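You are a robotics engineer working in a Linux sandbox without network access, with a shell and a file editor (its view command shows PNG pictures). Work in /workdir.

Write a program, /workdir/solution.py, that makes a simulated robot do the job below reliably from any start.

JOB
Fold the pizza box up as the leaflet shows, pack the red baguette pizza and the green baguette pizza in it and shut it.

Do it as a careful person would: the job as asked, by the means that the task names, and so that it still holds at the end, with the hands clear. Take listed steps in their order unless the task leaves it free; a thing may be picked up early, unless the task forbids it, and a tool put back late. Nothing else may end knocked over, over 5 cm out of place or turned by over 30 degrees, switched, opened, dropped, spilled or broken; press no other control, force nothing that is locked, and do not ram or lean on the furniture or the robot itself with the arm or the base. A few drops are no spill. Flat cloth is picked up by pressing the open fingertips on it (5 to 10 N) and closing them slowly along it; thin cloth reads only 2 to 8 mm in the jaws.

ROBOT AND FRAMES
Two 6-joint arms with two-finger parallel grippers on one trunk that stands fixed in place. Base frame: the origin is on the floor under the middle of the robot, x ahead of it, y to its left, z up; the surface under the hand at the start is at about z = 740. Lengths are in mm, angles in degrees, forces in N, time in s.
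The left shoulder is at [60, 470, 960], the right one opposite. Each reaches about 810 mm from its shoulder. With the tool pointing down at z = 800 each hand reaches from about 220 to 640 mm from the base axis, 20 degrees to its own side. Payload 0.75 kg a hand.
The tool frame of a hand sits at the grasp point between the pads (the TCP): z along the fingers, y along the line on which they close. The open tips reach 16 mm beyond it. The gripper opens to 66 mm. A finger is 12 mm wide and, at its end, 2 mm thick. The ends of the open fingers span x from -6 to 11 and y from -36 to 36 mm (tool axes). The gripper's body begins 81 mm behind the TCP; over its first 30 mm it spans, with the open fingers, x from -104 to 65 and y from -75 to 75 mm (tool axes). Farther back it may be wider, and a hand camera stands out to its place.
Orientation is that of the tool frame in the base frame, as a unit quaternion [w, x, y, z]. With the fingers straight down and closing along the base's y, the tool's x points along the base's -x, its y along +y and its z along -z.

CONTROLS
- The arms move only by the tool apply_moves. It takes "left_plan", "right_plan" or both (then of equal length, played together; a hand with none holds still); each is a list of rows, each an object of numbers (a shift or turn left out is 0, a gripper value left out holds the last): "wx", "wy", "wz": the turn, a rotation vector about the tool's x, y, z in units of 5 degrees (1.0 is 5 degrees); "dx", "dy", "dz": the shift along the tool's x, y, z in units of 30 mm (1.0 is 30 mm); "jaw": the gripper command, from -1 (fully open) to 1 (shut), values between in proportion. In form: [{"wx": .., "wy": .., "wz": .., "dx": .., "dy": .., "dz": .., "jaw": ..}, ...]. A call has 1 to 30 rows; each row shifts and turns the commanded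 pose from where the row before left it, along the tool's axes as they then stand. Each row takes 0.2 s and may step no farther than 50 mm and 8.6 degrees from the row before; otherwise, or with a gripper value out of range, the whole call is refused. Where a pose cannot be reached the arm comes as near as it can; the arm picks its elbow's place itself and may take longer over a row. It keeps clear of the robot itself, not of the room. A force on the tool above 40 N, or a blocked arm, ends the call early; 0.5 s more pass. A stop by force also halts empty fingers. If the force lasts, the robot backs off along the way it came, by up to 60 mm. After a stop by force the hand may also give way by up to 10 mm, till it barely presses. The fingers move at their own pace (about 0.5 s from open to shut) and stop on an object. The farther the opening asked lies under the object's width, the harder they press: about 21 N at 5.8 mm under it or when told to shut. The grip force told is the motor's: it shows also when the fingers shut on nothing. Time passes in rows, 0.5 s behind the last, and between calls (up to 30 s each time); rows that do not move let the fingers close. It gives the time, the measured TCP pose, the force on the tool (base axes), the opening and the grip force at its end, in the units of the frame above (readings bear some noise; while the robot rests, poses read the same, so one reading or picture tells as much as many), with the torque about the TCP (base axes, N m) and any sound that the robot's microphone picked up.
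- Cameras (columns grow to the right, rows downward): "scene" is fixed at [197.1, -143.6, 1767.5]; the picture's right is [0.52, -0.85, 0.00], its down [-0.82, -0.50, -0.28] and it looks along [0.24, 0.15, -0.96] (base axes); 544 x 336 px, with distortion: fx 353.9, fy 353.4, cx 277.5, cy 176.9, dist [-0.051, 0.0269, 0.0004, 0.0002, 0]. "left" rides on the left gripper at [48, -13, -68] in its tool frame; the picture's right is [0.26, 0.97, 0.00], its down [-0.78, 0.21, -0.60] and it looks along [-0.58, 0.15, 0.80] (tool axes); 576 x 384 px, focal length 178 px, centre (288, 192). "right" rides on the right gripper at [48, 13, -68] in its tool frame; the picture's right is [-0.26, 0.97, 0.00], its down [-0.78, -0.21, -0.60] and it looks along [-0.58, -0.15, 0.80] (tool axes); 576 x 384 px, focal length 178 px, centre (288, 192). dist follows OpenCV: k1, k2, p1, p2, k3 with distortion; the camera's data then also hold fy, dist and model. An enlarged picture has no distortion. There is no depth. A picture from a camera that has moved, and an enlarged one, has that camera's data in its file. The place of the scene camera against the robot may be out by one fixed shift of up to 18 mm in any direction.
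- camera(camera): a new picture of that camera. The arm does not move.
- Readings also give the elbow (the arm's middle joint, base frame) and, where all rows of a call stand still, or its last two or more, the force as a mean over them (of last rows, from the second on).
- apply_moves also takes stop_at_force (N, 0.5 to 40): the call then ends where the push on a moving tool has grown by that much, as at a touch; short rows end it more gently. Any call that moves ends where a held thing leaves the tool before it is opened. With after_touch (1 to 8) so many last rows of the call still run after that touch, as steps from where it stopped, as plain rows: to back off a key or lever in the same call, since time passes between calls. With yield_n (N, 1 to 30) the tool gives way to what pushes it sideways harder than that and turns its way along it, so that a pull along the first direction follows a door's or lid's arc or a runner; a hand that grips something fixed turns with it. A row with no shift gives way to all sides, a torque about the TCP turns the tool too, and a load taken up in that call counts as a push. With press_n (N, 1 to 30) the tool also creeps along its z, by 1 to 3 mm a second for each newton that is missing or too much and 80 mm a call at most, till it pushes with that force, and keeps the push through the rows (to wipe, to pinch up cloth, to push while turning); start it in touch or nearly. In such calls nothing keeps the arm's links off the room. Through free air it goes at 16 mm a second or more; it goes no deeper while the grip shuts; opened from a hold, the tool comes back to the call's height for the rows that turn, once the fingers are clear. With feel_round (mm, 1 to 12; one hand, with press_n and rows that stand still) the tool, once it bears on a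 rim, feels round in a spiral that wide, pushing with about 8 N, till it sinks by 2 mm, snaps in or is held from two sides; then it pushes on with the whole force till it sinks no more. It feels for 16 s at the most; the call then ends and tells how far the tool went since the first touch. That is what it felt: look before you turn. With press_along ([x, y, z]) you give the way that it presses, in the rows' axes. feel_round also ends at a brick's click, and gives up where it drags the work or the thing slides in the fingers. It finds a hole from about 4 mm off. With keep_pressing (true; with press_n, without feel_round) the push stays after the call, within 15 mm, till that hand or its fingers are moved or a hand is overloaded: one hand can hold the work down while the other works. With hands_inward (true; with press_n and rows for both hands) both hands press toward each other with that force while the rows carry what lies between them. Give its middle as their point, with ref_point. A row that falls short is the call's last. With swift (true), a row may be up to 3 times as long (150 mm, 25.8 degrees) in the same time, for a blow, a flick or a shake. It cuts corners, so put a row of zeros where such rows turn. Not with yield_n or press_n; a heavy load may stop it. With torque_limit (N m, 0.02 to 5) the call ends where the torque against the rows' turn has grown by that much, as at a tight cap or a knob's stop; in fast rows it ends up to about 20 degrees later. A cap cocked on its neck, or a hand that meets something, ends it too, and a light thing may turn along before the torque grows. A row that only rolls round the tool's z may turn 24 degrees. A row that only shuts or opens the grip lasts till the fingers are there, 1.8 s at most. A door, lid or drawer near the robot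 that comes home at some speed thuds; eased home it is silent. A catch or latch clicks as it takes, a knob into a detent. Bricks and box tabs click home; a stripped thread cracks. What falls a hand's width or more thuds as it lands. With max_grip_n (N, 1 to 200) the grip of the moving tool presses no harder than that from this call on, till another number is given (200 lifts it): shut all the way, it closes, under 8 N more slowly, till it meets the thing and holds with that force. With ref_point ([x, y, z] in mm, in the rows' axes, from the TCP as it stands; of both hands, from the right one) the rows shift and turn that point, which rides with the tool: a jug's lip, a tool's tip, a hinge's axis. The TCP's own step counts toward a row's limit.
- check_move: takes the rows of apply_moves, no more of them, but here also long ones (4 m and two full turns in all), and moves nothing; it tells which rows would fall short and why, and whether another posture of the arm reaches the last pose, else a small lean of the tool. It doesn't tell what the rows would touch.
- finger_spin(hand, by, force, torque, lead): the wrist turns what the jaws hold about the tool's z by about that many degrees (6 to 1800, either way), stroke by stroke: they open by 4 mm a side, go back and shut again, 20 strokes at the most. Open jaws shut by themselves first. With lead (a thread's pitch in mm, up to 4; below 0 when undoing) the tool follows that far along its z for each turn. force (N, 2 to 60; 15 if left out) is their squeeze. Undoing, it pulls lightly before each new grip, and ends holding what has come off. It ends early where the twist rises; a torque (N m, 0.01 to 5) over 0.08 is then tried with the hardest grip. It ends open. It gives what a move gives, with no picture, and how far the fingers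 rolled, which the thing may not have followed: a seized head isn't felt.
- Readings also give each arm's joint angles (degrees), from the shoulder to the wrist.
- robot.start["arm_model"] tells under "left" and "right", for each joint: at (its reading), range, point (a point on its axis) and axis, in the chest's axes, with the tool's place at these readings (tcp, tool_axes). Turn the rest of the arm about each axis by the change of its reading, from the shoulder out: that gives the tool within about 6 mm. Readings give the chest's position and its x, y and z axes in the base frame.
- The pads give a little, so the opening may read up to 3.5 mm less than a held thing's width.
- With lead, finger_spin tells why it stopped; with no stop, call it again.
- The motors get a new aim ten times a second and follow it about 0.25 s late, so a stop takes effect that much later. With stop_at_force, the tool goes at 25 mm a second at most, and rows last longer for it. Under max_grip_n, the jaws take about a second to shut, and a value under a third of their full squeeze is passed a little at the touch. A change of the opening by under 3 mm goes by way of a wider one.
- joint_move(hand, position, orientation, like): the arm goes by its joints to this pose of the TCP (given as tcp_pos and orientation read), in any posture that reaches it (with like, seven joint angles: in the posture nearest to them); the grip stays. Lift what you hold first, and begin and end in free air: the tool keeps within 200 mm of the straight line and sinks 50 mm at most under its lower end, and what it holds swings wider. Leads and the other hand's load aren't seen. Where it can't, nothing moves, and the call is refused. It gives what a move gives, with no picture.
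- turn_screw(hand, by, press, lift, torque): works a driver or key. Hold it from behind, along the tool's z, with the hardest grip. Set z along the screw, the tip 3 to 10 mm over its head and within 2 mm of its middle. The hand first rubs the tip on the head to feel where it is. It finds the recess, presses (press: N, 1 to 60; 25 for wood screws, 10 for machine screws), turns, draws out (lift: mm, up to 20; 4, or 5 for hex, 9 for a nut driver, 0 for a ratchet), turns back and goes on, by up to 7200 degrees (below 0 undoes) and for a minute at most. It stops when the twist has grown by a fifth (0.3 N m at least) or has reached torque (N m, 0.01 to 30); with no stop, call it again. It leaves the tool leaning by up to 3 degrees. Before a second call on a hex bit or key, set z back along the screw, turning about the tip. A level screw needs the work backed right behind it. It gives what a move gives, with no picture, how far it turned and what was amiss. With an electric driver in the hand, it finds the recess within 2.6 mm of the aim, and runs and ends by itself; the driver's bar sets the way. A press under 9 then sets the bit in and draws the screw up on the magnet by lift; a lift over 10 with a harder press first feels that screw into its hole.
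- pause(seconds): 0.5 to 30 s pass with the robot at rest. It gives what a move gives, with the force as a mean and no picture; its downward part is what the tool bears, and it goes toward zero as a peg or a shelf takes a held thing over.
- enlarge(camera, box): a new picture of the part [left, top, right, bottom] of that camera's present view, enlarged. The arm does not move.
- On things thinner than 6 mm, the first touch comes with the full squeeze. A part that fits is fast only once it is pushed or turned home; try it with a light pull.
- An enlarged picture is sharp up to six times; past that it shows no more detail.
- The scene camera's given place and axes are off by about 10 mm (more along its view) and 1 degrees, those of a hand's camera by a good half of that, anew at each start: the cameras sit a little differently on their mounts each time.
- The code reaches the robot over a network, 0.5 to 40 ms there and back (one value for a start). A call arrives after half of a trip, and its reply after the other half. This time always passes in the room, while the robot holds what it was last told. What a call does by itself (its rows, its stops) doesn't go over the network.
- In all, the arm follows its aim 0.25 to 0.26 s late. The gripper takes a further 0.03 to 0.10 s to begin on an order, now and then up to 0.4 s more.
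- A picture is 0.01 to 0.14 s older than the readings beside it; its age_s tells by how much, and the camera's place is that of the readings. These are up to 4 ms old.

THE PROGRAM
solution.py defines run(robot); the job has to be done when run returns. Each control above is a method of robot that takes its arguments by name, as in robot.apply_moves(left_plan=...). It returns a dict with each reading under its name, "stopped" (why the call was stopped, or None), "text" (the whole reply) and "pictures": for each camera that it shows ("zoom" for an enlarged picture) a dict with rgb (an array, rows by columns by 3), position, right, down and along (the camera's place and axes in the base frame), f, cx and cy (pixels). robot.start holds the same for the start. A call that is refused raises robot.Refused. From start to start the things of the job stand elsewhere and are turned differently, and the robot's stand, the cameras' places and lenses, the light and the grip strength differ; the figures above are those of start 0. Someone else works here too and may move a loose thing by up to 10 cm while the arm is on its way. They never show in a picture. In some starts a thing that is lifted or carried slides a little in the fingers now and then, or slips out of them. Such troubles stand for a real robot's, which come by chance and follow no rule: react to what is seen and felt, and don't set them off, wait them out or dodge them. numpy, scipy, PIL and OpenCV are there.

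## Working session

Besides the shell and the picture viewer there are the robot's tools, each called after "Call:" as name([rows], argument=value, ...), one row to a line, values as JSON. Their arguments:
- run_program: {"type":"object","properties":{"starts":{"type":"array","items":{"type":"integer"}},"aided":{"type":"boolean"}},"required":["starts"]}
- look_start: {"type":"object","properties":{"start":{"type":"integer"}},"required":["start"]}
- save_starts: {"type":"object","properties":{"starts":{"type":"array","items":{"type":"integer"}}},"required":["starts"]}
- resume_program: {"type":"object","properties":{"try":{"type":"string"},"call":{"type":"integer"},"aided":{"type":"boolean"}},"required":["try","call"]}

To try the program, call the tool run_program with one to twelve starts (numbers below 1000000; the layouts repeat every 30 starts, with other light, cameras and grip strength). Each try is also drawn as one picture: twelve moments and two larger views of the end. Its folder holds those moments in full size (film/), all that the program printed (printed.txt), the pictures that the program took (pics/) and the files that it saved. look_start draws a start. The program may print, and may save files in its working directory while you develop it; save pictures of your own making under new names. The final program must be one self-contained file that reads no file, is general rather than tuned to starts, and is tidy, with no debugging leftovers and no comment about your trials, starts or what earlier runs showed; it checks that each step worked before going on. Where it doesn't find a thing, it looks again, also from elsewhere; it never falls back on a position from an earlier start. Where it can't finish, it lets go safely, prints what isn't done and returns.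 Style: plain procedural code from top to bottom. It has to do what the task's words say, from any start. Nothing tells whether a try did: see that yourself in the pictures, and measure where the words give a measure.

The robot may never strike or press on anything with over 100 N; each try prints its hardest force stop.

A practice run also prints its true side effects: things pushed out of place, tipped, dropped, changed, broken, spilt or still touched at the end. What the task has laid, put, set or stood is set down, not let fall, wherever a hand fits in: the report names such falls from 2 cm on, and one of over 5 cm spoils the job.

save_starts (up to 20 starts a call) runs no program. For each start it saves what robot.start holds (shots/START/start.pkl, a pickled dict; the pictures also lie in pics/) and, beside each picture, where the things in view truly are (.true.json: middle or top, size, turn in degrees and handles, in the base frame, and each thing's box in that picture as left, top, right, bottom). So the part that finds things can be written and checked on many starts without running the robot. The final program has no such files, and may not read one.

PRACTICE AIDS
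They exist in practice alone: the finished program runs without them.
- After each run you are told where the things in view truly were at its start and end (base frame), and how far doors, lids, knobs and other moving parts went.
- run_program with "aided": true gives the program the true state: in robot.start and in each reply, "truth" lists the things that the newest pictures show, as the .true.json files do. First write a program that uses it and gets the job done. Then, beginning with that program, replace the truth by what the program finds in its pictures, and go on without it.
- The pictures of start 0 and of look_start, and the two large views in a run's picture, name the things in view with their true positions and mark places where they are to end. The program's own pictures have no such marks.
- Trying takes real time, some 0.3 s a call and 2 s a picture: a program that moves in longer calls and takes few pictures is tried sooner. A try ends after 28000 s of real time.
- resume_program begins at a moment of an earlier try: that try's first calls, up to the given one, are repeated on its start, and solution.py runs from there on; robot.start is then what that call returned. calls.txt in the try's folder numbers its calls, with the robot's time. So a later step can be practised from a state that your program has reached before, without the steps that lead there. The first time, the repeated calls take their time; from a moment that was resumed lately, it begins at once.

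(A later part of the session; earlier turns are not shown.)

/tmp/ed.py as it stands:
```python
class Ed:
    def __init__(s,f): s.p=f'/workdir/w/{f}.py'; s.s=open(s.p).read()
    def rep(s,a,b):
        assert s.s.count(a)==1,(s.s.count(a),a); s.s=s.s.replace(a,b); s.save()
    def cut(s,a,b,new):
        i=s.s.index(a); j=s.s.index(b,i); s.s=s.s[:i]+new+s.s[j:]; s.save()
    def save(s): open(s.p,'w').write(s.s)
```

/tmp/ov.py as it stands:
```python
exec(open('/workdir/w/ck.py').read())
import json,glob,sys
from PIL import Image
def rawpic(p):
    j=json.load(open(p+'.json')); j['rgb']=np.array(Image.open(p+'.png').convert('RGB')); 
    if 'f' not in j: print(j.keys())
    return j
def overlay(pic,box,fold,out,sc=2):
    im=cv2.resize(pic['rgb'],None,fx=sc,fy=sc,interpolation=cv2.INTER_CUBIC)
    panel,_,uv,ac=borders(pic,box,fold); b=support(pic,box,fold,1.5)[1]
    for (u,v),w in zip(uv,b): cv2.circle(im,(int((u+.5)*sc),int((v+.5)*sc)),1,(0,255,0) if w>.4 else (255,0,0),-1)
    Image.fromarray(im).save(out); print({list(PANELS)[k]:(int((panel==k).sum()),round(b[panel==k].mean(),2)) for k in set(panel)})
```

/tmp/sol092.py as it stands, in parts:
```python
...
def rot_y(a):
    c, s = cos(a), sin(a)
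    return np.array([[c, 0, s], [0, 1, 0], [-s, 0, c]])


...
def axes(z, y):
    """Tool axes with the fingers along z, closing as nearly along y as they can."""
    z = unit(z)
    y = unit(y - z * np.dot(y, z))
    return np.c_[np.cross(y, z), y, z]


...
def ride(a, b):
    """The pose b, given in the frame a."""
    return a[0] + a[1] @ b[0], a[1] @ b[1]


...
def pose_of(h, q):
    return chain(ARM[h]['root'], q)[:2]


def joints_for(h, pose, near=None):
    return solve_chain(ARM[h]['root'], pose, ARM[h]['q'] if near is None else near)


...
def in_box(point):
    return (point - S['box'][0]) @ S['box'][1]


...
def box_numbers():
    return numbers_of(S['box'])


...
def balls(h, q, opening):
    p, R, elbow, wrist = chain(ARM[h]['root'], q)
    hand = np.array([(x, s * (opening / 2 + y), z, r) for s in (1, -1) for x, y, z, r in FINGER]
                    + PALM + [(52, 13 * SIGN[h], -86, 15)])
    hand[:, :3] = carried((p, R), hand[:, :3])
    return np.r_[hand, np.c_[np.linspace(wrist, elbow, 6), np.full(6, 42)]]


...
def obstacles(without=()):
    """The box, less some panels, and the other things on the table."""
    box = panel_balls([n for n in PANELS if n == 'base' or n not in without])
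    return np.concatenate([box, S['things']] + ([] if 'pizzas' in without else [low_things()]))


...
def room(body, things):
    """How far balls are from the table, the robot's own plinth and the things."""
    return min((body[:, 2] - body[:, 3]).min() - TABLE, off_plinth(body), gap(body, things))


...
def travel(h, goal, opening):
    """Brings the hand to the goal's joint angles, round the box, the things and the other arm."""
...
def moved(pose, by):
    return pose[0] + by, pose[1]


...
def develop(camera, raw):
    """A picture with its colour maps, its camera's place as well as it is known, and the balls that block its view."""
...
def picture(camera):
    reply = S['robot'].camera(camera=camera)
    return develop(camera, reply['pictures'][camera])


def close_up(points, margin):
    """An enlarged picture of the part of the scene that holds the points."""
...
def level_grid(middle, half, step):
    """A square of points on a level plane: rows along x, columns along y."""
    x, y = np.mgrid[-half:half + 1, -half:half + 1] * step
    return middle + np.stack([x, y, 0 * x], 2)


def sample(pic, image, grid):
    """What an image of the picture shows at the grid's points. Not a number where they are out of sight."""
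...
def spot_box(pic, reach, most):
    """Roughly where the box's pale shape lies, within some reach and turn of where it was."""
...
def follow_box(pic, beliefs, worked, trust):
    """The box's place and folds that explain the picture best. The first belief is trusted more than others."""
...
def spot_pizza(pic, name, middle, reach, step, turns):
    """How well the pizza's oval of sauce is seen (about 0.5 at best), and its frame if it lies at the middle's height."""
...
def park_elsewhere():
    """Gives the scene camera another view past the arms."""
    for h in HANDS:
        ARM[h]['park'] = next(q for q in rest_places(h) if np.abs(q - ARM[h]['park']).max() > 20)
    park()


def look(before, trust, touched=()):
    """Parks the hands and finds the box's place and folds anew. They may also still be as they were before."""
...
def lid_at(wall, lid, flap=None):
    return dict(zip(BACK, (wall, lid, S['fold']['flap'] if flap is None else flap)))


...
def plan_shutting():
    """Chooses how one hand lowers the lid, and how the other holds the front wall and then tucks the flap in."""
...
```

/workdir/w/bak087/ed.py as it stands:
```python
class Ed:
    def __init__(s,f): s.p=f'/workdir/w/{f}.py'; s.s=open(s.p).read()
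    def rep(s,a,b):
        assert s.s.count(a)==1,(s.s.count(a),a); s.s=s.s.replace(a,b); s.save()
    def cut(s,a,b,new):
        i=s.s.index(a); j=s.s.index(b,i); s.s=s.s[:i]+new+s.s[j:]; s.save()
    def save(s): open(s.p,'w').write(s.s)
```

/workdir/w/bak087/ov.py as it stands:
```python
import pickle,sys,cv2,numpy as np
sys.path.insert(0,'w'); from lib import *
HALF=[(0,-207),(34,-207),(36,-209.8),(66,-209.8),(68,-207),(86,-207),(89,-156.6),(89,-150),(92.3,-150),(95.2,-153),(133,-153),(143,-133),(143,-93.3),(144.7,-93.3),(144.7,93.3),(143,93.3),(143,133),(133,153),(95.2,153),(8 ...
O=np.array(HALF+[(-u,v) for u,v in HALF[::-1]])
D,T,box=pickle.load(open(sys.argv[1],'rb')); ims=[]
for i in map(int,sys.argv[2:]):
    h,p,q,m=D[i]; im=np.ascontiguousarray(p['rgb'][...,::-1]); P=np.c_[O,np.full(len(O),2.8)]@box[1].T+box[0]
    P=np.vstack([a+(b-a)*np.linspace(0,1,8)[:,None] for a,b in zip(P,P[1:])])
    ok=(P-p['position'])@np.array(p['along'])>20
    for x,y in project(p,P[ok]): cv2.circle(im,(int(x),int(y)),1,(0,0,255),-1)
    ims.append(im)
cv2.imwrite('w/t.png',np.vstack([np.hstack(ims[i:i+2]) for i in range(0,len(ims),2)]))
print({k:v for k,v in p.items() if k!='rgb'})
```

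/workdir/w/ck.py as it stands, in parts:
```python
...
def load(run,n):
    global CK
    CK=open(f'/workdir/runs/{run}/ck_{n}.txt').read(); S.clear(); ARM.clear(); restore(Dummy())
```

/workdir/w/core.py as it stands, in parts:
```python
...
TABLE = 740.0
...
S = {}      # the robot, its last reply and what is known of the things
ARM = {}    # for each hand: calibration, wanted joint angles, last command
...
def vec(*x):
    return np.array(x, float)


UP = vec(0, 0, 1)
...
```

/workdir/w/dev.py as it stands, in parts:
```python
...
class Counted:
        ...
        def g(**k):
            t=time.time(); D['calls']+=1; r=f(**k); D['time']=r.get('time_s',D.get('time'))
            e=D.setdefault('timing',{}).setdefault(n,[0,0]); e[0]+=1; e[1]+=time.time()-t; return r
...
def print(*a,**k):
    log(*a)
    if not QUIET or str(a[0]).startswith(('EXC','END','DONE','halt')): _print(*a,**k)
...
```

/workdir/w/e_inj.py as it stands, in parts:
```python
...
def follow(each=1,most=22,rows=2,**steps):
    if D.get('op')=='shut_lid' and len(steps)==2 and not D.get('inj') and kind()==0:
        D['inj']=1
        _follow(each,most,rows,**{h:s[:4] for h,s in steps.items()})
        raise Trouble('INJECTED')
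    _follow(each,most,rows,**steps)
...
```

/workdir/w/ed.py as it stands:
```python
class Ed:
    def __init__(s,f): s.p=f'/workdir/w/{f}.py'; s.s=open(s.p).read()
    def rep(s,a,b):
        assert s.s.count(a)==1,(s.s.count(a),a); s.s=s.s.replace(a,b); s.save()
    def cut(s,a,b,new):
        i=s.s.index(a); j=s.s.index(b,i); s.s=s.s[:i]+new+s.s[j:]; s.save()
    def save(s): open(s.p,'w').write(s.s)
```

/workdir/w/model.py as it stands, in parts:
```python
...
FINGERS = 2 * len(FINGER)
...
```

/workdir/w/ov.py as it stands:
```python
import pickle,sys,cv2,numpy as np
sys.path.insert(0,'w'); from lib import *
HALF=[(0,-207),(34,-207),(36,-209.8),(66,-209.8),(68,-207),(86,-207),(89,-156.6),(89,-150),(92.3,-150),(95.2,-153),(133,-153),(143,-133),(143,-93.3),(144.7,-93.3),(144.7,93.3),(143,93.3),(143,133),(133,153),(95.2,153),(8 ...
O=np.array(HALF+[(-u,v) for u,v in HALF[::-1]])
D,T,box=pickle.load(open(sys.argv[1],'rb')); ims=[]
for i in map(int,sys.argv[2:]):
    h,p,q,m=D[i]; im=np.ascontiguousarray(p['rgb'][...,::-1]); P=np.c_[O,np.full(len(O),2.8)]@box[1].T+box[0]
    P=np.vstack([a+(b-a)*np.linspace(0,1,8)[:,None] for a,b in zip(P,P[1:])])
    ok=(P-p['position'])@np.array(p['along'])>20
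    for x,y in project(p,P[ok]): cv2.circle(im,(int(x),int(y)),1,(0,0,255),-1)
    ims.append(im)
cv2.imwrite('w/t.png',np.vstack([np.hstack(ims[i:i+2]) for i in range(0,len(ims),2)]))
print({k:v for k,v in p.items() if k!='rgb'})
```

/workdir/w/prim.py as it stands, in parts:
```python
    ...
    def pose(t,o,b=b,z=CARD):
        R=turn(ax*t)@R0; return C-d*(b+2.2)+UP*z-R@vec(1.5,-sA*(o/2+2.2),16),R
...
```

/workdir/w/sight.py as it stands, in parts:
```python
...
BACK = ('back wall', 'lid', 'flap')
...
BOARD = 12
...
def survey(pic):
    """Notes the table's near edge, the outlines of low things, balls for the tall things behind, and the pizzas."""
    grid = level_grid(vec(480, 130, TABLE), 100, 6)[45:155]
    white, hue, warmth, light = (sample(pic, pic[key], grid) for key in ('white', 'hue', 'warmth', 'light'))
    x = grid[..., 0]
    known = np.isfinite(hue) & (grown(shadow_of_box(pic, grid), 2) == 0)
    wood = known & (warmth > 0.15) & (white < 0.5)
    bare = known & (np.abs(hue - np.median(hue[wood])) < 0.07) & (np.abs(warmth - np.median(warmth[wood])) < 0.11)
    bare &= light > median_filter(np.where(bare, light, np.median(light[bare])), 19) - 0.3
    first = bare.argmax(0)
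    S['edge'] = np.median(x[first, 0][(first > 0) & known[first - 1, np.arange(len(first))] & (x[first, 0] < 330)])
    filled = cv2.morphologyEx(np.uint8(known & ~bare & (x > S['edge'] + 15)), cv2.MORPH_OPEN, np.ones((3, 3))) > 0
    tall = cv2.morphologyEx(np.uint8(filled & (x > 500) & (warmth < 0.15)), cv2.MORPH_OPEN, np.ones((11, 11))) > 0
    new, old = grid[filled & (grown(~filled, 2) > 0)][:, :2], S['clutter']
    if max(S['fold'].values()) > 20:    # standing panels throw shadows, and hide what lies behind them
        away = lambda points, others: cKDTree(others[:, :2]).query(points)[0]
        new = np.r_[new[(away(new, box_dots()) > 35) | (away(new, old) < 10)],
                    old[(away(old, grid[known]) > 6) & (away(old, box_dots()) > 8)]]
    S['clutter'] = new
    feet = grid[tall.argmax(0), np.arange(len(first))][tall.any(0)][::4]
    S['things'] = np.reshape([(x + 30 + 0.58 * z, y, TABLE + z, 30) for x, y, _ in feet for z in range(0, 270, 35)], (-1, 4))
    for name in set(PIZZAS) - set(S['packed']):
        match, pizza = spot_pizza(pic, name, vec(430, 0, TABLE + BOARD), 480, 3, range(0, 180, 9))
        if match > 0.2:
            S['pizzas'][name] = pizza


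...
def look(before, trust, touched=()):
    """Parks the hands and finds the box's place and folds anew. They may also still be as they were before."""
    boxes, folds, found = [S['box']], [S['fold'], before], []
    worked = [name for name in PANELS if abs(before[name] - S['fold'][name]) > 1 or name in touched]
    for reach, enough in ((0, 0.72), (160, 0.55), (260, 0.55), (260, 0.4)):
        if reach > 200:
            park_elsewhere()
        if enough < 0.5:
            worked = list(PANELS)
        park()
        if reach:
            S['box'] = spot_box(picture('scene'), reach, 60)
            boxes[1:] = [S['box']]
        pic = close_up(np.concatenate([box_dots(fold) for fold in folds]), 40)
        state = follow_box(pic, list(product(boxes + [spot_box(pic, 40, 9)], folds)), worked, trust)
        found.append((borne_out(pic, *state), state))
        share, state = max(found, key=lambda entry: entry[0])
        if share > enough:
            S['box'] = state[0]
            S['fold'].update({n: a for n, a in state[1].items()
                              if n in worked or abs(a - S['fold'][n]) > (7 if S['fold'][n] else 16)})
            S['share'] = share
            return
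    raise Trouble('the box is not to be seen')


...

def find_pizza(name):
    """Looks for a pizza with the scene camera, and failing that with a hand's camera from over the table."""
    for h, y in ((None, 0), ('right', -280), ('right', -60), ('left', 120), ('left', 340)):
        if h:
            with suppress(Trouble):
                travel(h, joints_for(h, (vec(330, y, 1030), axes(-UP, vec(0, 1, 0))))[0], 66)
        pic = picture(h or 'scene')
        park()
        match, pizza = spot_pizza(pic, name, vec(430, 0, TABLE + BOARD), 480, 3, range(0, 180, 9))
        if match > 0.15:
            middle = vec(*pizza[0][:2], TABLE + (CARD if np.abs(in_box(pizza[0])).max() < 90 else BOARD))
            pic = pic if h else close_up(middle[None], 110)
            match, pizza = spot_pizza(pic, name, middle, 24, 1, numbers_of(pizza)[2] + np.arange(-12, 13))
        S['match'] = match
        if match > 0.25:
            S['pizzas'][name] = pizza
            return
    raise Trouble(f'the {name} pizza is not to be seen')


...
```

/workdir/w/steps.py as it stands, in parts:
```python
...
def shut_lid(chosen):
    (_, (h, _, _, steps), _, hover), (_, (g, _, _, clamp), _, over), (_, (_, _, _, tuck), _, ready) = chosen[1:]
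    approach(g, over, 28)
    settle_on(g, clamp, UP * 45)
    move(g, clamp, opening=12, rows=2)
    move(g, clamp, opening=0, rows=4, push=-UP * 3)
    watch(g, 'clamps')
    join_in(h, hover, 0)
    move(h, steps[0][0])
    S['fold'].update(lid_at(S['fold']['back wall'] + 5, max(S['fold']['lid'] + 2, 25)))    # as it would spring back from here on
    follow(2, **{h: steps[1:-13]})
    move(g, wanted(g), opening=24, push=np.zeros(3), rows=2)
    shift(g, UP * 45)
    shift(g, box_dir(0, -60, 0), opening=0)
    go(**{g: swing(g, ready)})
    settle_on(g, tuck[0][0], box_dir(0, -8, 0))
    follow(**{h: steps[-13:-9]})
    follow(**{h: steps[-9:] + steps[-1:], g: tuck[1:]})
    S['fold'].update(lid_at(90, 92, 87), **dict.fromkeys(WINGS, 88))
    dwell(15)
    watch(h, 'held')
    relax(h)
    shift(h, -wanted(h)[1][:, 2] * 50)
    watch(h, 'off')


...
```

```bash
cd /workdir; python3 - <<'E'
exec(open('/workdir/w/ed.py').read())
e=Ed('sight')
e.cut("def find_pizza(name):","        match, pizza = spot_pizza(pic, name, vec(430, 0, TABLE + BOARD), 480, 3, range(0, 180, 9))\n        if match > 0.15",'''def views_of_table():
    """Pictures by the scene camera, with the arms in one place and in another, and then by the hands' cameras."""
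    yield picture('scene')
    park_elsewhere()
    yield picture('scene')
    for lean, (h, y) in product((22, 0), (('right', -280), ('right', -60), ('left', 120), ('left', 340))):
        with suppress(Trouble):
            travel(h, joints_for(h, (vec(370, y, 1040), rot_y(-lean) @ axes(-UP, vec(0, 1, 0))))[0], 66)
        pic = picture(h)
        park()
        yield pic


def find_pizza(name):
    for pic in views_of_table():
''')
e.rep("pic = pic if h else close_up(middle[None], 110)","pic = pic if 'hand' in pic else close_up(middle[None], 110)")
e.rep("""        state = follow_box(pic, list(product(boxes + [spot_box(pic, 40, 9)], folds)), worked, trust)
""","""        spotted = spot_box(pic, 40, 9)
        shifts = (0,) if trust > 10 else (0, -11, 11)    # the front wall's top and its foot look alike
        guesses = boxes + [moved(spotted, spotted[1][:, 1] * v) for v in shifts]
        state = follow_box(pic, list(product(guesses, folds)), worked, trust)
""")
e=Ed('steps')
e.rep("""    follow(2, **{h: steps[1:-13]})
""","""    near = sum(in_box(pose[0])[1] > 41 for pose, _, _ in steps[:-13])    # from this step on, the flap needs the other hand's room
    follow(2, **{h: steps[1:near]})
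""")
e.rep("    follow(**{h: steps[-13:-9]})\n","    follow(most=30, **{h: steps[near:-9]})\n")
E
cat > /tmp/t2.py <<'E'
exec(open('/tmp/ov.py').read())
P='/workdir/runs/095_start75/pics/'
for ck in (838,879):
    load('095_start75',ck)
    c=plan_shutting(); steps=c[1][1][3]
    print(ck,[round(S['fold'][k]) for k in BACK],[round(in_box(p[0])[1]) for p,_,_ in steps],len(steps)-13)
before=dict(S['fold']); S['fold'].update(lid_at(S['fold']['back wall'] + 5, max(S['fold']['lid'] + 2, 25)))
pic=develop('scene',rawpic(P+'961_zoom'))
park=lambda:0; close_up=lambda *a:pic
t=time.time(); look(before,4); print(box_numbers(),[round(S['fold'][k]) for k in BACK],S['share'],time.time()-t)
# views
load('095_start81',786)
for lean,(h,y) in product((22, 0), (('right', -280), ('right', -60), ('left', 120), ('left', 340))):
    q,m=joints_for(h, (vec(370, y, 1040), rot_y(-lean) @ axes(-UP, vec(0, 1, 0))))
    eye=ride(pose_of(h,q),ARM[h]['mount']); raw=rawpic('/workdir/runs/095_start81/pics/869_right')
    pic=dict(raw,eye=eye,body=balls(h,q,66)[:FINGERS]); g=level_grid(vec(450,0,767),20,20)
    vis=np.isfinite(sample(pic,np.float32(raw['rgb'][...,0]),g))
    j=int(round((y)/20))+20; col=vis[:,max(0,j-5):j+6].all(1); xs=g[:,0,0][col]
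    print(lean,h,y,q.round(),round(m),round(room(balls(h,q,66),obstacles())),xs.min(),xs.max())
E
python3 /tmp/t2.py
```

```text
838 [37, 9, 63] [296, 254, 202, 144, 92, 50, 50, 41, 35, 31, 27, 27, 27, 26, 25, 24, 23, 23, 22, 21] 7
879 [45, 40, 63] [206, 122, 70, 27, 3, 22, 34, 35, 31, 27, 27, 27, 26, 25, 24, 23, 23, 22, 21] 6
[382.6  88.2 -11.1] [45, 40, 53] 0.7563840167427487 2.235917568206787
22 right -280 [ 39. -10. 108. -15.  66.  43.] 60 267 390.0 850.0
22 right -60 [ 60.  23.  64. -19.  82.  61.] 31 228 390.0 850.0
22 left 120 [-56.  12.  81.  19.  75. -59.] 51 231 390.0 850.0
22 left 340 [-29. -17. 115.  12.  63. -33.] 63 164 390.0 850.0
0 right -280 [32.  1. 93.  0. 86. 32.] 40 263 290.0 850.0
0 right -60 [ 53.  35.  41.   0. 104.  53.] 10 228 290.0 850.0
0 left 120 [-48.  22.  64.   0.  94. -48.] 31 230 290.0 850.0
0 left 340 [-23.  -4.  99.   0.  85. -23.] 41 164 290.0 850.0
```

```bash
cd /workdir; python3 w/mkfinal.py; python3 -m py_compile solution.py; wc -l solution.py; head -30 solution.py; grep -n "watch\|seen(\|S\['share'\]\|S\['match'\]\|S\['check'\]" solution.py; mkdir -p w/bak096; cp w/{core,model,sight,steps,job}.py solution.py w/bak096/; awk 'length>135' solution.py | wc -l
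```

```text
key once base
2114 lines, longest 141
2113 solution.py
"""Folds a pizza box from its flat blank, packs the two baguette pizzas in it and shuts it.

The arms and cameras are first calibrated on the flat blank. From then on the box is a model of hinged panels. Each step
is planned on that model and done with a controlled push, and the model is then fitted to a new picture. A step whose
result is not seen is done again.
"""
import re
from contextlib import suppress
from itertools import groupby, islice, product, tee

import cv2
import numpy as np
from scipy.ndimage import median_filter
from scipy.optimize import least_squares
from scipy.spatial import cKDTree
from scipy.spatial.distance import cdist
from scipy.spatial.transform import Rotation

HANDS = ('left', 'right')
SIGN = {'left': -1.0, 'right': 1.0}
TABLE = 740.0
CARD = 2.8
S = {}      # the robot, its last reply and what is known of the things
ARM = {}    # for each hand: calibration, wanted joint angles, last command


class Trouble(Exception):
    """A step that cannot be finished."""


2
```

Call:
run_program(starts=[83,86,87,88,89,91,92,93,95,96,105,111], aided=false)

```text
start 83: the program ran to its end; ended at 1622 s after 850 calls; force stops 0; side effects: none; picture: runs/096_start83/film.png
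truly, at the start (base frame, mm): pizza box middle [368.0, 83.0, 741.0], turned 25.0 degrees; red baguette pizza middle [487.0, -228.0, 761.0], turned 124.0 degrees; pizza box inside top [367.0, 84.0, 743.0], turned 25.0 degrees; green baguette pizza middle [522.0, -286.0, 761.0], turned 119.0 degrees; pizza box back wall middle [316.0, 194.0, 741.0], turned to -0.0 degrees (shut 90.0, open 0.0); pizza box left side middle [261.0, 32.0, 741.0], turned to 0.0 degrees (shut 90.0, open 0.0); pizza box left back ear middle [209.0, 143.0, 741.0], turned to 0.0 degrees (shut 90.0, open 0.0); pizza box right side middle [475.0, 133.0, 741.0], turned to 0.0 degrees (shut 90.0, open 0.0); pizza box right back ear middle [423.0, 244.0, 741.0], turned to 0.0 degrees (shut 90.0, open 0.0); pizza box front wall middle [421.0, -29.0, 741.0], turned to -0.0 degrees (shut 90.0, open 0.0); pizza box left front ear middle [314.0, -78.0, 741.0], turned to -0.0 degrees (shut 90.0, open 0.0); pizza box wall top middle [433.0, -56.0, 741.0], turned to -0.0 degrees (shut 90.0, open 0.0); pizza box lid middle [266.0, 301.0, 741.0], turned to -0.0 degrees (shut 90.0, open 0.0); pizza box right front ear middle [527.0, 22.0, 741.0], turned to -0.0 degrees (shut 90.0, open 0.0); pizza box inner wall middle [446.0, -83.0, 741.0], turned to -0.0 degrees (shut 90.0, open 0.0); pizza box left lid wing middle [166.0, 258.0, 741.0], turned to 0.0 degrees (shut 90.0, open 0.0)
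truly, at the end (base frame, mm): pizza box middle [386.0, 85.0, 741.0], turned 1.0 degrees; red baguette pizza middle [355.0, 92.0, 752.0], turned 1.0 degrees; pizza box inside top [386.0, 86.0, 743.0], turned 1.0 degrees; green baguette pizza middle [417.0, 94.0, 752.0], turned 1.0 degrees; red napkin middle [336.0, -502.0, 757.0], its own corners [[353.0, -572.0, 741.0], [434.0, -477.0, 764.0], [373.0, -379.0, 741.0], [257.0, -512.0, 741.0]], 34% lying open; brown pot lid middle [391.0, 552.0, 747.0], turned 90.0 degrees; brown pot lid middle [391.0, 640.0, 747.0], turned 90.0 degrees; blue pot lid middle [486.0, 552.0, 747.0], turned 90.0 degrees; red pot lid middle [486.0, 640.0, 747.0], turned 90.0 degrees; serving board middle [505.0, -257.0, 746.0], turned 121.0 degrees; yoghurt maker middle [379.0, 830.0, 761.0], turned -90.0 degrees; yellow dish cloth middle [564.0, -503.0, 754.0], its own corners [[664.0, -504.0, 751.0], [613.0, -465.0, 741.0], [461.0, -477.0, 741.0], [583.0, -617.0, 742.0]], 37% lying open; timer knob middle [576.0, 630.0, 749.0], turned -20.0 degrees; pizza box back wall middle [385.0, 182.0, 768.0], turned to 87.7 degrees (shut 90.0, open 0.0)
truly, parts that move: pizza box back wall turns from 90 (shut) to 0 (open) degrees: -0 at the start, -1.3 to 90.5 on the way, 87.7 at the end; pizza box left side turns from 90 (shut) to 0 (open) degrees: 0 at the start, 0 to 149.4 on the way, 89.7 at the end; pizza box left back ear turns from 90 (shut) to 0 (open) degrees: 0 at the start, -32.8 to 153.6 on the way, 89.5 at the end; pizza box right side turns from 90 (shut) to 0 (open) degrees: 0 at the start, 0 to 151.2 on the way, 89.7 at the end; pizza box right back ear turns from 90 (shut) to 0 (open) degrees: 0 at the start, -39.7 to 161.3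 on the way, 89.5 at the end; pizza box front wall turns from 90 (shut) to 0 (open) degrees: -0 at the start, -0.3 to 90.5 on the way, 89.5 at the end; pizza box left front ear turns from 90 (shut) to 0 (open) degrees: -0 at the start, -32.4 to 150.6 on the way, 89.6 at the end; pizza box wall top turns from 90 (shut) to 0 (open) degrees: -0 at the start, -0.5 to 97.1 on the way, 90.8 at the end
The box is folded, packed and shut.

start 86: the program ran to its end; ended at 1590 s after 833 calls; force stops 0; side effects: none; picture: runs/096_start86/film.png
truly, at the start (base frame, mm): pizza box middle [356.0, 86.0, 741.0], turned 18.0 degrees; red baguette pizza middle [513.0, -254.0, 761.0], turned -77.0 degrees; pizza box inside top [355.0, 88.0, 743.0], turned 18.0 degrees; green baguette pizza middle [501.0, -187.0, 761.0], turned -82.0 degrees; pizza box back wall middle [317.0, 203.0, 741.0], turned to -0.0 degrees (shut 90.0, open 0.0); pizza box left side middle [243.0, 49.0, 741.0], turned to -0.0 degrees (shut 90.0, open 0.0); pizza box right side middle [468.0, 123.0, 741.0], turned to -0.0 degrees (shut 90.0, open 0.0); pizza box front wall middle [394.0, -31.0, 741.0], turned to -0.0 degrees (shut 90.0, open 0.0); red napkin middle [336.0, -502.0, 757.0], its own corners [[353.0, -572.0, 741.0], [434.0, -477.0, 764.0], [373.0, -379.0, 741.0], [257.0, -512.0, 741.0]], 34% lying open; pizza box left back ear middle [205.0, 165.0, 741.0], turned to 0.0 degrees (shut 90.0, open 0.0); pizza box right back ear middle [429.0, 239.0, 741.0], turned to 0.0 degrees (shut 90.0, open 0.0); pizza box wall top middle [404.0, -59.0, 741.0], turned to -0.0 degrees (shut 90.0, open 0.0); pizza box left front ear middle [282.0, -68.0, 741.0], turned to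 -0.0 degrees (shut 90.0, open 0.0); pizza box right front ear middle [506.0, 7.0, 741.0], turned to -0.0 degrees (shut 90.0, open 0.0); pizza box inner wall middle [413.0, -87.0, 741.0], turned to -0.0 degrees (shut 90.0, open 0.0); pizza box lid middle [279.0, 315.0, 741.0], turned to -0.0 degrees (shut 90.0, open 0.0)
truly, at the end (base frame, mm): pizza box middle [388.0, 82.0, 741.0], turned 1.0 degrees; pizza box inside top [388.0, 84.0, 743.0], turned 1.0 degrees; red napkin middle [336.0, -502.0, 757.0], its own corners [[353.0, -572.0, 741.0], [434.0, -477.0, 764.0], [373.0, -379.0, 741.0], [257.0, -512.0, 741.0]], 34% lying open; brown pot lid middle [391.0, 552.0, 747.0], turned 90.0 degrees; brown pot lid middle [391.0, 640.0, 747.0], turned 90.0 degrees; blue pot lid middle [486.0, 552.0, 747.0], turned 90.0 degrees; red pot lid middle [486.0, 640.0, 747.0], turned 90.0 degrees; pizza box left back ear middle [325.0, 174.0, 768.0], turned to 89.7 degrees (shut 90.0, open 0.0); yellow dish cloth middle [564.0, -503.0, 754.0], its own corners [[664.0, -504.0, 751.0], [613.0, -465.0, 741.0], [461.0, -477.0, 741.0], [583.0, -617.0, 742.0]], 37% lying open; pizza box back wall middle [387.0, 179.0, 768.0], turned to 87.9 degrees (shut 90.0, open 0.0); pizza box right back ear middle [449.0, 176.0, 768.0], turned to 89.7 degrees (shut 90.0, open 0.0); timer knob middle [576.0, 630.0, 749.0], turned -20.0 degrees; serving board middle [507.0, -220.0, 746.0], turned -80.0 degrees; yoghurt maker middle [379.0, 830.0, 761.0], turned -90.0 degrees
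truly, parts that move: pizza box back wall turns from 90 (shut) to 0 (open) degrees: -0 at the start, -0.8 to 90.5 on the way, 87.9 at the end; pizza box left side turns from 90 (shut) to 0 (open) degrees: -0 at the start, -0 to 148.9 on the way, 89.6 at the end; pizza box right side turns from 90 (shut) to 0 (open) degrees: -0 at the start, -0 to 150.7 on the way, 89.6 at the end; pizza box front wall turns from 90 (shut) to 0 (open) degrees: -0 at the start, -0.5 to 90.6 on the way, 89.5 at the end; pizza box left back ear turns from 90 (shut) to 0 (open) degrees: 0 at the start, -30.3 to 152.9 on the way, 89.7 at the end; pizza box right back ear turns from 90 (shut) to 0 (open) degrees: 0 at the start, -36.9 to 159.8 on the way, 89.7 at the end; pizza box wall top turns from 90 (shut) to 0 (open) degrees: -0 at the start, -0.5 to 97.6 on the way, 88.3 at the end; pizza box left front ear turns from 90 (shut) to 0 (open) degrees: -0 at the start, -29.8 to 151.6 on the way, 89.6 at the end
The box is folded, packed and shut.

start 87: the program ran to its end; ended at 1697 s after 902 calls; force stops 0; side effects: none; picture: runs/096_start87/film.png
truly, at the start (base frame, mm): pizza box middle [476.0, 216.0, 741.0], turned -18.0 degrees; red baguette pizza middle [379.0, -83.0, 761.0], turned 105.0 degrees; pizza box inside top [477.0, 217.0, 743.0], turned -18.0 degrees; green baguette pizza middle [393.0, -149.0, 761.0], turned 100.0 degrees; serving board middle [386.0, -116.0, 746.0], turned 102.0 degrees; pizza box inner wall middle [421.0, 42.0, 741.0], turned to -0.0 degrees (shut 90.0, open 0.0); pizza box wall top middle [430.0, 70.0, 741.0], turned to -0.0 degrees (shut 90.0, open 0.0); pizza box left front ear middle [327.0, 135.0,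 741.0], turned to -0.0 degrees (shut 90.0, open 0.0); pizza box front wall middle [439.0, 98.0, 741.0], turned to -0.0 degrees (shut 90.0, open 0.0); pizza box left side middle [364.0, 252.0, 741.0], turned to 0.0 degrees (shut 90.0, open 0.0); pizza box right front ear middle [551.0, 63.0, 741.0], turned to -0.0 degrees (shut 90.0, open 0.0); red napkin middle [386.0, -352.0, 757.0], its own corners [[403.0, -422.0, 741.0], [484.0, -327.0, 764.0], [423.0, -228.0, 741.0], [308.0, -362.0, 741.0]], 34% lying open; pizza box left back ear middle [401.0, 368.0, 741.0], turned to 0.0 degrees (shut 90.0, open 0.0); pizza box back wall middle [514.0, 333.0, 741.0], turned to -0.0 degrees (shut 90.0, open 0.0); pizza box right side middle [589.0, 180.0, 741.0], turned to 0.0 degrees (shut 90.0, open 0.0); pizza box right back ear middle [626.0, 296.0, 741.0], turned to 0.0 degrees (shut 90.0, open 0.0)
truly, at the end (base frame, mm): pizza box middle [411.0, 87.0, 741.0], turned -10.0 degrees; red baguette pizza middle [381.0, 92.0, 752.0], turned 168.0 degrees; green baguette pizza middle [444.0, 92.0, 752.0], turned -10.0 degrees; red napkin middle [386.0, -352.0, 757.0], its own corners [[403.0, -422.0, 741.0], [484.0, -327.0, 764.0], [423.0, -228.0, 741.0], [308.0, -362.0, 741.0]], 34% lying open; brown pot lid middle [441.0, 702.0, 747.0], turned 90.0 degrees; brown pot lid middle [441.0, 790.0, 747.0], turned 90.0 degrees; blue pot lid middle [536.0, 702.0, 747.0], turned 90.0 degrees; serving board middle [386.0, -116.0, 746.0], turned 102.0 degrees; yellow dish cloth middle [615.0, -353.0, 754.0], its own corners [[714.0, -354.0, 751.0], [663.0, -315.0, 741.0], [511.0, -327.0, 741.0], [634.0, -466.0, 742.0]], 37% lying open; pizza box left back ear middle [366.0, 190.0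, 768.0], turned to 91.0 degrees (shut 90.0, open 0.0); red pot lid middle [536.0, 790.0, 747.0], turned 90.0 degrees
truly, parts that move: pizza box inner wall turns from 90 (shut) to 0 (open) degrees: -0 at the start, -0.1 to 110.1 on the way, 90.5 at the end; pizza box wall top turns from 90 (shut) to 0 (open) degrees: -0 at the start, -0.1 to 97.7 on the way, 88.7 at the end; pizza box left front ear turns from 90 (shut) to 0 (open) degrees: -0 at the start, -70.1 to 161.5 on the way, 89.6 at the end; pizza box front wall turns from 90 (shut) to 0 (open) degrees: -0 at the start, -1.2 to 90.6 on the way, 89.5 at the end; pizza box left side turns from 90 (shut) to 0 (open) degrees: 0 at the start, 0 to 160.1 on the way, 90.6 at the end; pizza box right front ear turns from 90 (shut) to 0 (open) degrees: -0 at the start, -70 to 134.2 on the way, 89.6 at the end; pizza box left back ear turns from 90 (shut) to 0 (open) degrees: 0 at the start, -70.4 to 157.9 on the way, 91 at the end; pizza box back wall turns from 90 (shut) to 0 (open) degrees: -0 at the start, -1 to 90.5 on the way, 88 at the end
The box is folded, packed and shut.

start 88: the program ran to its end; ended at 1923 s after 976 calls; force stops 0; side effects: none; picture: runs/096_start88/film.png
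truly, at the start (base frame, mm): pizza box middle [427.0, 247.0, 741.0], turned -8.0 degrees; red baguette pizza middle [406.0, -94.0, 761.0], turned 95.0 degrees; pizza box inside top [428.0, 248.0, 743.0], turned -8.0 degrees; green baguette pizza middle [408.0, -162.0, 761.0], turned 90.0 degrees; serving board middle [407.0, -128.0, 746.0], turned 92.0 degrees; pizza box inner wall middle [403.0, 66.0, 741.0], turned to -0.0 degrees (shut 90.0, open 0.0); pizza box wall top middle [407.0, 95.0, 741.0], turned to -0.0 degrees (shut 90.0, open 0.0); pizza box left side middle [310.0, 262.0, 741.0], turned to 0.0 degrees (shut 90.0, open 0.0); pizza box front wall middle [411.0, 125.0, 741.0], turned to -0.0 degrees (shut 90.0, open 0.0); pizza box left front ear middle [294.0, 141.0, 741.0], turned to -0.0 degrees (shut 90.0, open 0.0); red napkin middle [386.0, -352.0, 757.0], its own corners [[403.0, -422.0, 741.0], [484.0, -327.0, 764.0], [423.0, -228.0, 741.0], [308.0, -362.0, 741.0]], 34% lying open; pizza box left back ear middle [327.0, 384.0, 741.0], turned to 0.0 degrees (shut 90.0, open 0.0); pizza box back wall middle [444.0, 369.0, 741.0], turned to -0.0 degrees (shut 90.0, open 0.0); pizza box right front ear middle [528.0, 110.0, 741.0], turned to -0.0 degrees (shut 90.0, open 0.0); pizza box right side middle [545.0, 231.0, 741.0], turned to 0.0 degrees (shut 90.0, open 0.0); pizza box right back ear middle [561.0, 353.0, 741.0], turned to 0.0 degrees (shut 90.0, open 0.0)
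truly, at the end (base frame, mm): pizza box middle [403.0, 103.0, 741.0], turned -10.0 degrees; pizza box inside top [403.0, 105.0, 743.0], turned -10.0 degrees; red napkin middle [386.0, -352.0, 757.0], its own corners [[403.0, -422.0, 741.0], [484.0, -327.0, 764.0], [423.0, -228.0, 741.0], [308.0, -362.0, 741.0]], 34% lying open; brown pot lid middle [441.0, 702.0, 747.0], turned 90.0 degrees; brown pot lid middle [441.0, 790.0, 747.0], turned 90.0 degrees; blue pot lid middle [536.0, 702.0, 747.0], turned 90.0 degrees; serving board middle [407.0, -131.0, 746.0], turned 91.0 degrees; red pot lid middle [536.0, 790.0, 747.0], turned 90.0 degrees; yellow dish cloth middle [615.0, -353.0, 754.0], its own corners [[714.0, -354.0, 751.0], [663.0, -315.0, 741.0], [511.0, -327.0, 741.0], [634.0, -466.0, 742.0]], 37% lying open
truly, parts that move: pizza box inner wall turns from 90 (shut) to 0 (open) degrees: -0 at the start, -0.1 to 107.4 on the way, 89.9 at the end; pizza box wall top turns from 90 (shut) to 0 (open) degrees: -0 at the start, -0.2 to 96.4 on the way, 89.3 at the end; pizza box left side turns from 90 (shut) to 0 (open) degrees: 0 at the start, 0 to 143.8 on the way, 89.5 at the end; pizza box front wall turns from 90 (shut) to 0 (open) degrees: -0 at the start, -0.8 to 91.6 on the way, 89.5 at the end; pizza box left front ear turns from 90 (shut) to 0 (open) degrees: -0 at the start, -16.9 to 157.2 on the way, 89.6 at the end; pizza box left back ear turns from 90 (shut) to 0 (open) degrees: 0 at the start, -17.2 to 159.4 on the way, 90.3 at the end; pizza box back wall turns from 90 (shut) to 0 (open) degrees: -0 at the start, -1.4 to 90.5 on the way, 89 at the end; pizza box right front ear turns from 90 (shut) to 0 (open) degrees: -0 at the start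, -21.8 to 131.8 on the way, 89.6 at the end
fold wall: the arm stopped: it fell short
the arm stopped: it fell short
pack: the box has been moved
The box is folded, packed and shut.

start 89: the program ran to its end; ended at 1776 s after 915 calls; force stops 2, the hardest at 40 N; side effects: none; picture: runs/096_start89/film.png
truly, at the start (base frame, mm): pizza box middle [426.0, 96.0, 741.0], turned -13.0 degrees; red baguette pizza middle [553.0, -252.0, 761.0], turned 75.0 degrees; pizza box inside top [426.0, 97.0, 743.0], turned -13.0 degrees; green baguette pizza middle [532.0, -317.0, 761.0], turned 70.0 degrees; pizza box left side middle [311.0, 122.0, 741.0], turned to 0.0 degrees (shut 90.0, open 0.0); pizza box back wall middle [453.0, 216.0, 741.0], turned to -0.0 degrees (shut 90.0, open 0.0); pizza box left back ear middle [338.0, 241.0, 741.0], turned to 0.0 degrees (shut 90.0, open 0.0); pizza box front wall middle [399.0, -25.0, 741.0], turned to -0.0 degrees (shut 90.0, open 0.0); pizza box right side middle [541.0, 70.0, 741.0], turned to 0.0 degrees (shut 90.0, open 0.0); pizza box left front ear middle [284.0, 2.0, 741.0], turned to -0.0 degrees (shut 90.0, open 0.0); pizza box right back ear middle [568.0, 189.0, 741.0], turned to 0.0 degrees (shut 90.0, open 0.0); pizza box wall top middle [392.0, -54.0, 741.0], turned to -0.0 degrees (shut 90.0, open 0.0); pizza box inner wall middle [386.0, -83.0, 741.0], turned to -0.0 degrees (shut 90.0, open 0.0); pizza box right front ear middle [514.0, -50.0, 741.0], turned to -0.0 degrees (shut 90.0, open 0.0); pizza box lid middle [479.0, 331.0, 741.0], turned to 0.0 degrees (shut 90.0, open 0.0); serving board middle [543.0, -284.0, 746.0], turned 72.0 degrees
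truly, at the end (base frame, mm): pizza box middle [398.0, 95.0, 741.0], turned -17.0 degrees; red baguette pizza middle [364.0, 102.0, 752.0], turned 163.0 degrees; green baguette pizza middle [429.0, 93.0, 752.0], turned -17.0 degrees; red napkin middle [386.0, -502.0, 757.0], its own corners [[403.0, -572.0, 741.0], [484.0, -477.0, 764.0], [423.0, -379.0, 741.0], [307.0, -512.0, 741.0]], 34% lying open; brown pot lid middle [441.0, 640.0, 747.0], turned 90.0 degrees; brown pot lid middle [441.0, 552.0, 747.0], turned 90.0 degrees; yoghurt maker middle [429.0, 830.0, 761.0], turned -90.0 degrees; red pot lid middle [536.0, 640.0, 747.0], turned 90.0 degrees; blue pot lid middle [536.0, 552.0, 747.0], turned 90.0 degrees; serving board middle [543.0, -285.0, 746.0], turned 72.0 degrees; timer knob middle [626.0, 630.0, 749.0], turned -20.0 degrees; yellow dish cloth middle [614.0, -503.0, 754.0], its own corners [[714.0, -504.0, 751.0], [663.0, -465.0, 741.0], [511.0, -477.0, 741.0], [633.0, -617.0, 742.0]], 37% lying open
truly, parts that move: pizza box left side turns from 90 (shut) to 0 (open) degrees: 0 at the start, 0 to 157.9 on the way, 90.2 at the end; pizza box back wall turns from 90 (shut) to 0 (open) degrees: -0 at the start, -0.4 to 90.5 on the way, 87.9 at the end; pizza box left back ear turns from 90 (shut) to 0 (open) degrees: 0 at the start, -64 to 157.3 on the way, 90.4 at the end; pizza box front wall turns from 90 (shut) to 0 (open) degrees: -0 at the start, -0.3 to 90.5 on the way, 89.5 at the end; pizza box right side turns from 90 (shut) to 0 (open) degrees: 0 at the start, 0 to 155.1 on the way, 89.6 at the end; pizza box left front ear turns from 90 (shut) to 0 (open) degrees: -0 at the start, -63.6 to 153.8 on the way, 89.6 at the end; pizza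 box right back ear turns from 90 (shut) to 0 (open) degrees: 0 at the start, -51.3 to 164.3 on the way, 89.5 at the end; pizza box wall top turns from 90 (shut) to 0 (open) degrees: -0 at the start, -0.3 to 97.6 on the way, 89 at the end
bend: the fingers did not shut on the far side
lift: the arm stopped: stopped in row 1 (left hand): the force on the tool passed its limit at 40 N (the readings are from after the stop); the commanded pose is now the measured one
lift lid: the arm stopped: stopped in row 8 (right hand): the force on the tool passed its limit at 40 N (the readings are from after the stop); the commanded pose is now the measured one
The box is folded, packed and shut.

start 91: the program ran to its end; ended at 1768 s after 926 calls; force stops 1, the hardest at 40 N; side effects: none; picture: runs/096_start91/film.png
truly, at the start (base frame, mm): pizza box middle [397.0, 144.0, 741.0], turned -18.0 degrees; red baguette pizza middle [487.0, -152.0, 761.0], turned 91.0 degrees; pizza box inside top [398.0, 145.0, 743.0], turned -18.0 degrees; green baguette pizza middle [485.0, -220.0, 761.0], turned 86.0 degrees; pizza box left side middle [285.0, 181.0, 741.0], turned to 0.0 degrees (shut 90.0, open 0.0); pizza box back wall middle [436.0, 261.0, 741.0], turned to -0.0 degrees (shut 90.0, open 0.0); pizza box right side middle [509.0, 106.0, 741.0], turned to 0.0 degrees (shut 90.0, open 0.0); pizza box front wall middle [358.0, 27.0, 741.0], turned to -0.0 degrees (shut 90.0, open 0.0); pizza box left back ear middle [324.0, 297.0, 741.0], turned to 0.0 degrees (shut 90.0, open 0.0); pizza box wall top middle [349.0, -2.0, 741.0], turned to -0.0 degrees (shut 90.0, open 0.0); pizza box left front ear middle [247.0, 65.0, 741.0], turned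 to -0.0 degrees (shut 90.0, open 0.0); pizza box right back ear middle [548.0, 223.0, 741.0], turned to 0.0 degrees (shut 90.0, open 0.0); pizza box right front ear middle [470.0, -10.0, 741.0], turned to -0.0 degrees (shut 90.0, open 0.0); pizza box inner wall middle [340.0, -29.0, 741.0], turned to -0.0 degrees (shut 90.0, open 0.0); pizza box lid middle [473.0, 373.0, 741.0], turned to 0.0 degrees (shut 90.0, open 0.0); pizza box left lid wing middle [372.0, 410.0, 741.0], turned to 0.0 degrees (shut 90.0, open 0.0)
truly, at the end (base frame, mm): pizza box middle [400.0, 89.0, 741.0], turned 10.0 degrees; red napkin middle [336.0, -402.0, 757.0], its own corners [[353.0, -472.0, 741.0], [434.0, -377.0, 764.0], [373.0, -279.0, 741.0], [257.0, -412.0, 741.0]], 34% lying open; brown pot lid middle [391.0, 652.0, 747.0], turned 90.0 degrees; blue pot lid middle [486.0, 652.0, 747.0], turned 90.0 degrees; pizza box left back ear middle [322.0, 170.0, 768.0], turned to 90.0 degrees (shut 90.0, open 0.0); pizza box back wall middle [383.0, 184.0, 768.0], turned to 88.4 degrees (shut 90.0, open 0.0); yellow dish cloth middle [564.0, -403.0, 754.0], its own corners [[664.0, -404.0, 751.0], [613.0, -365.0, 741.0], [461.0, -377.0, 741.0], [583.0, -517.0, 742.0]], 37% lying open; brown pot lid middle [391.0, 740.0, 747.0], turned 90.0 degrees; serving board middle [486.0, -186.0, 746.0], turned 88.0 degrees; red pot lid middle [486.0, 740.0, 747.0], turned 90.0 degrees; pizza box lid middle [398.0, 95.0, 791.0], turned to 93.5 degrees (shut 90.0, open 0.0)
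truly, parts that move: pizza box left side turns from 90 (shut) to 0 (open) degrees: 0 at the start, 0 to 159.7 on the way, 90.8 at the end; pizza box back wall turns from 90 (shut) to 0 (open) degrees: -0 at the start, -0.5 to 90.5 on the way, 88.4 at the end; pizza box right side turns from 90 (shut) to 0 (open) degrees: 0 at the start, 0 to 152.3 on the way, 89.6 at the end; pizza box front wall turns from 90 (shut) to 0 (open) degrees: -0 at the start, -0.2 to 90.7 on the way, 89.5 at the end; pizza box left back ear turns from 90 (shut) to 0 (open) degrees: 0 at the start, -69.3 to 170.1 on the way, 90 at the end; pizza box wall top turns from 90 (shut) to 0 (open) degrees: -0 at the start, -0.4 to 97.7 on the way, 89.7 at the end; pizza box left front ear turns from 90 (shut) to 0 (open) degrees: -0 at the start, -68.9 to 164.2 on the way, 89.6 at the end; pizza box right back ear turns from 90 (shut) to 0 (open) degrees: 0 at the start, -42.1 to 156 on the way, 89.5 at the end
lift: the arm stopped: stopped in row 2 (left hand): the force on the tool passed its limit at 40 N (the readings are from after the stop); the commanded pose is now the measured one
fold wall: the inner wall does not go down
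The box is folded, packed and shut.

start 92: the program ran to its end; ended at 1610 s after 855 calls; force stops 0; side effects: none; picture: runs/096_start92/film.png
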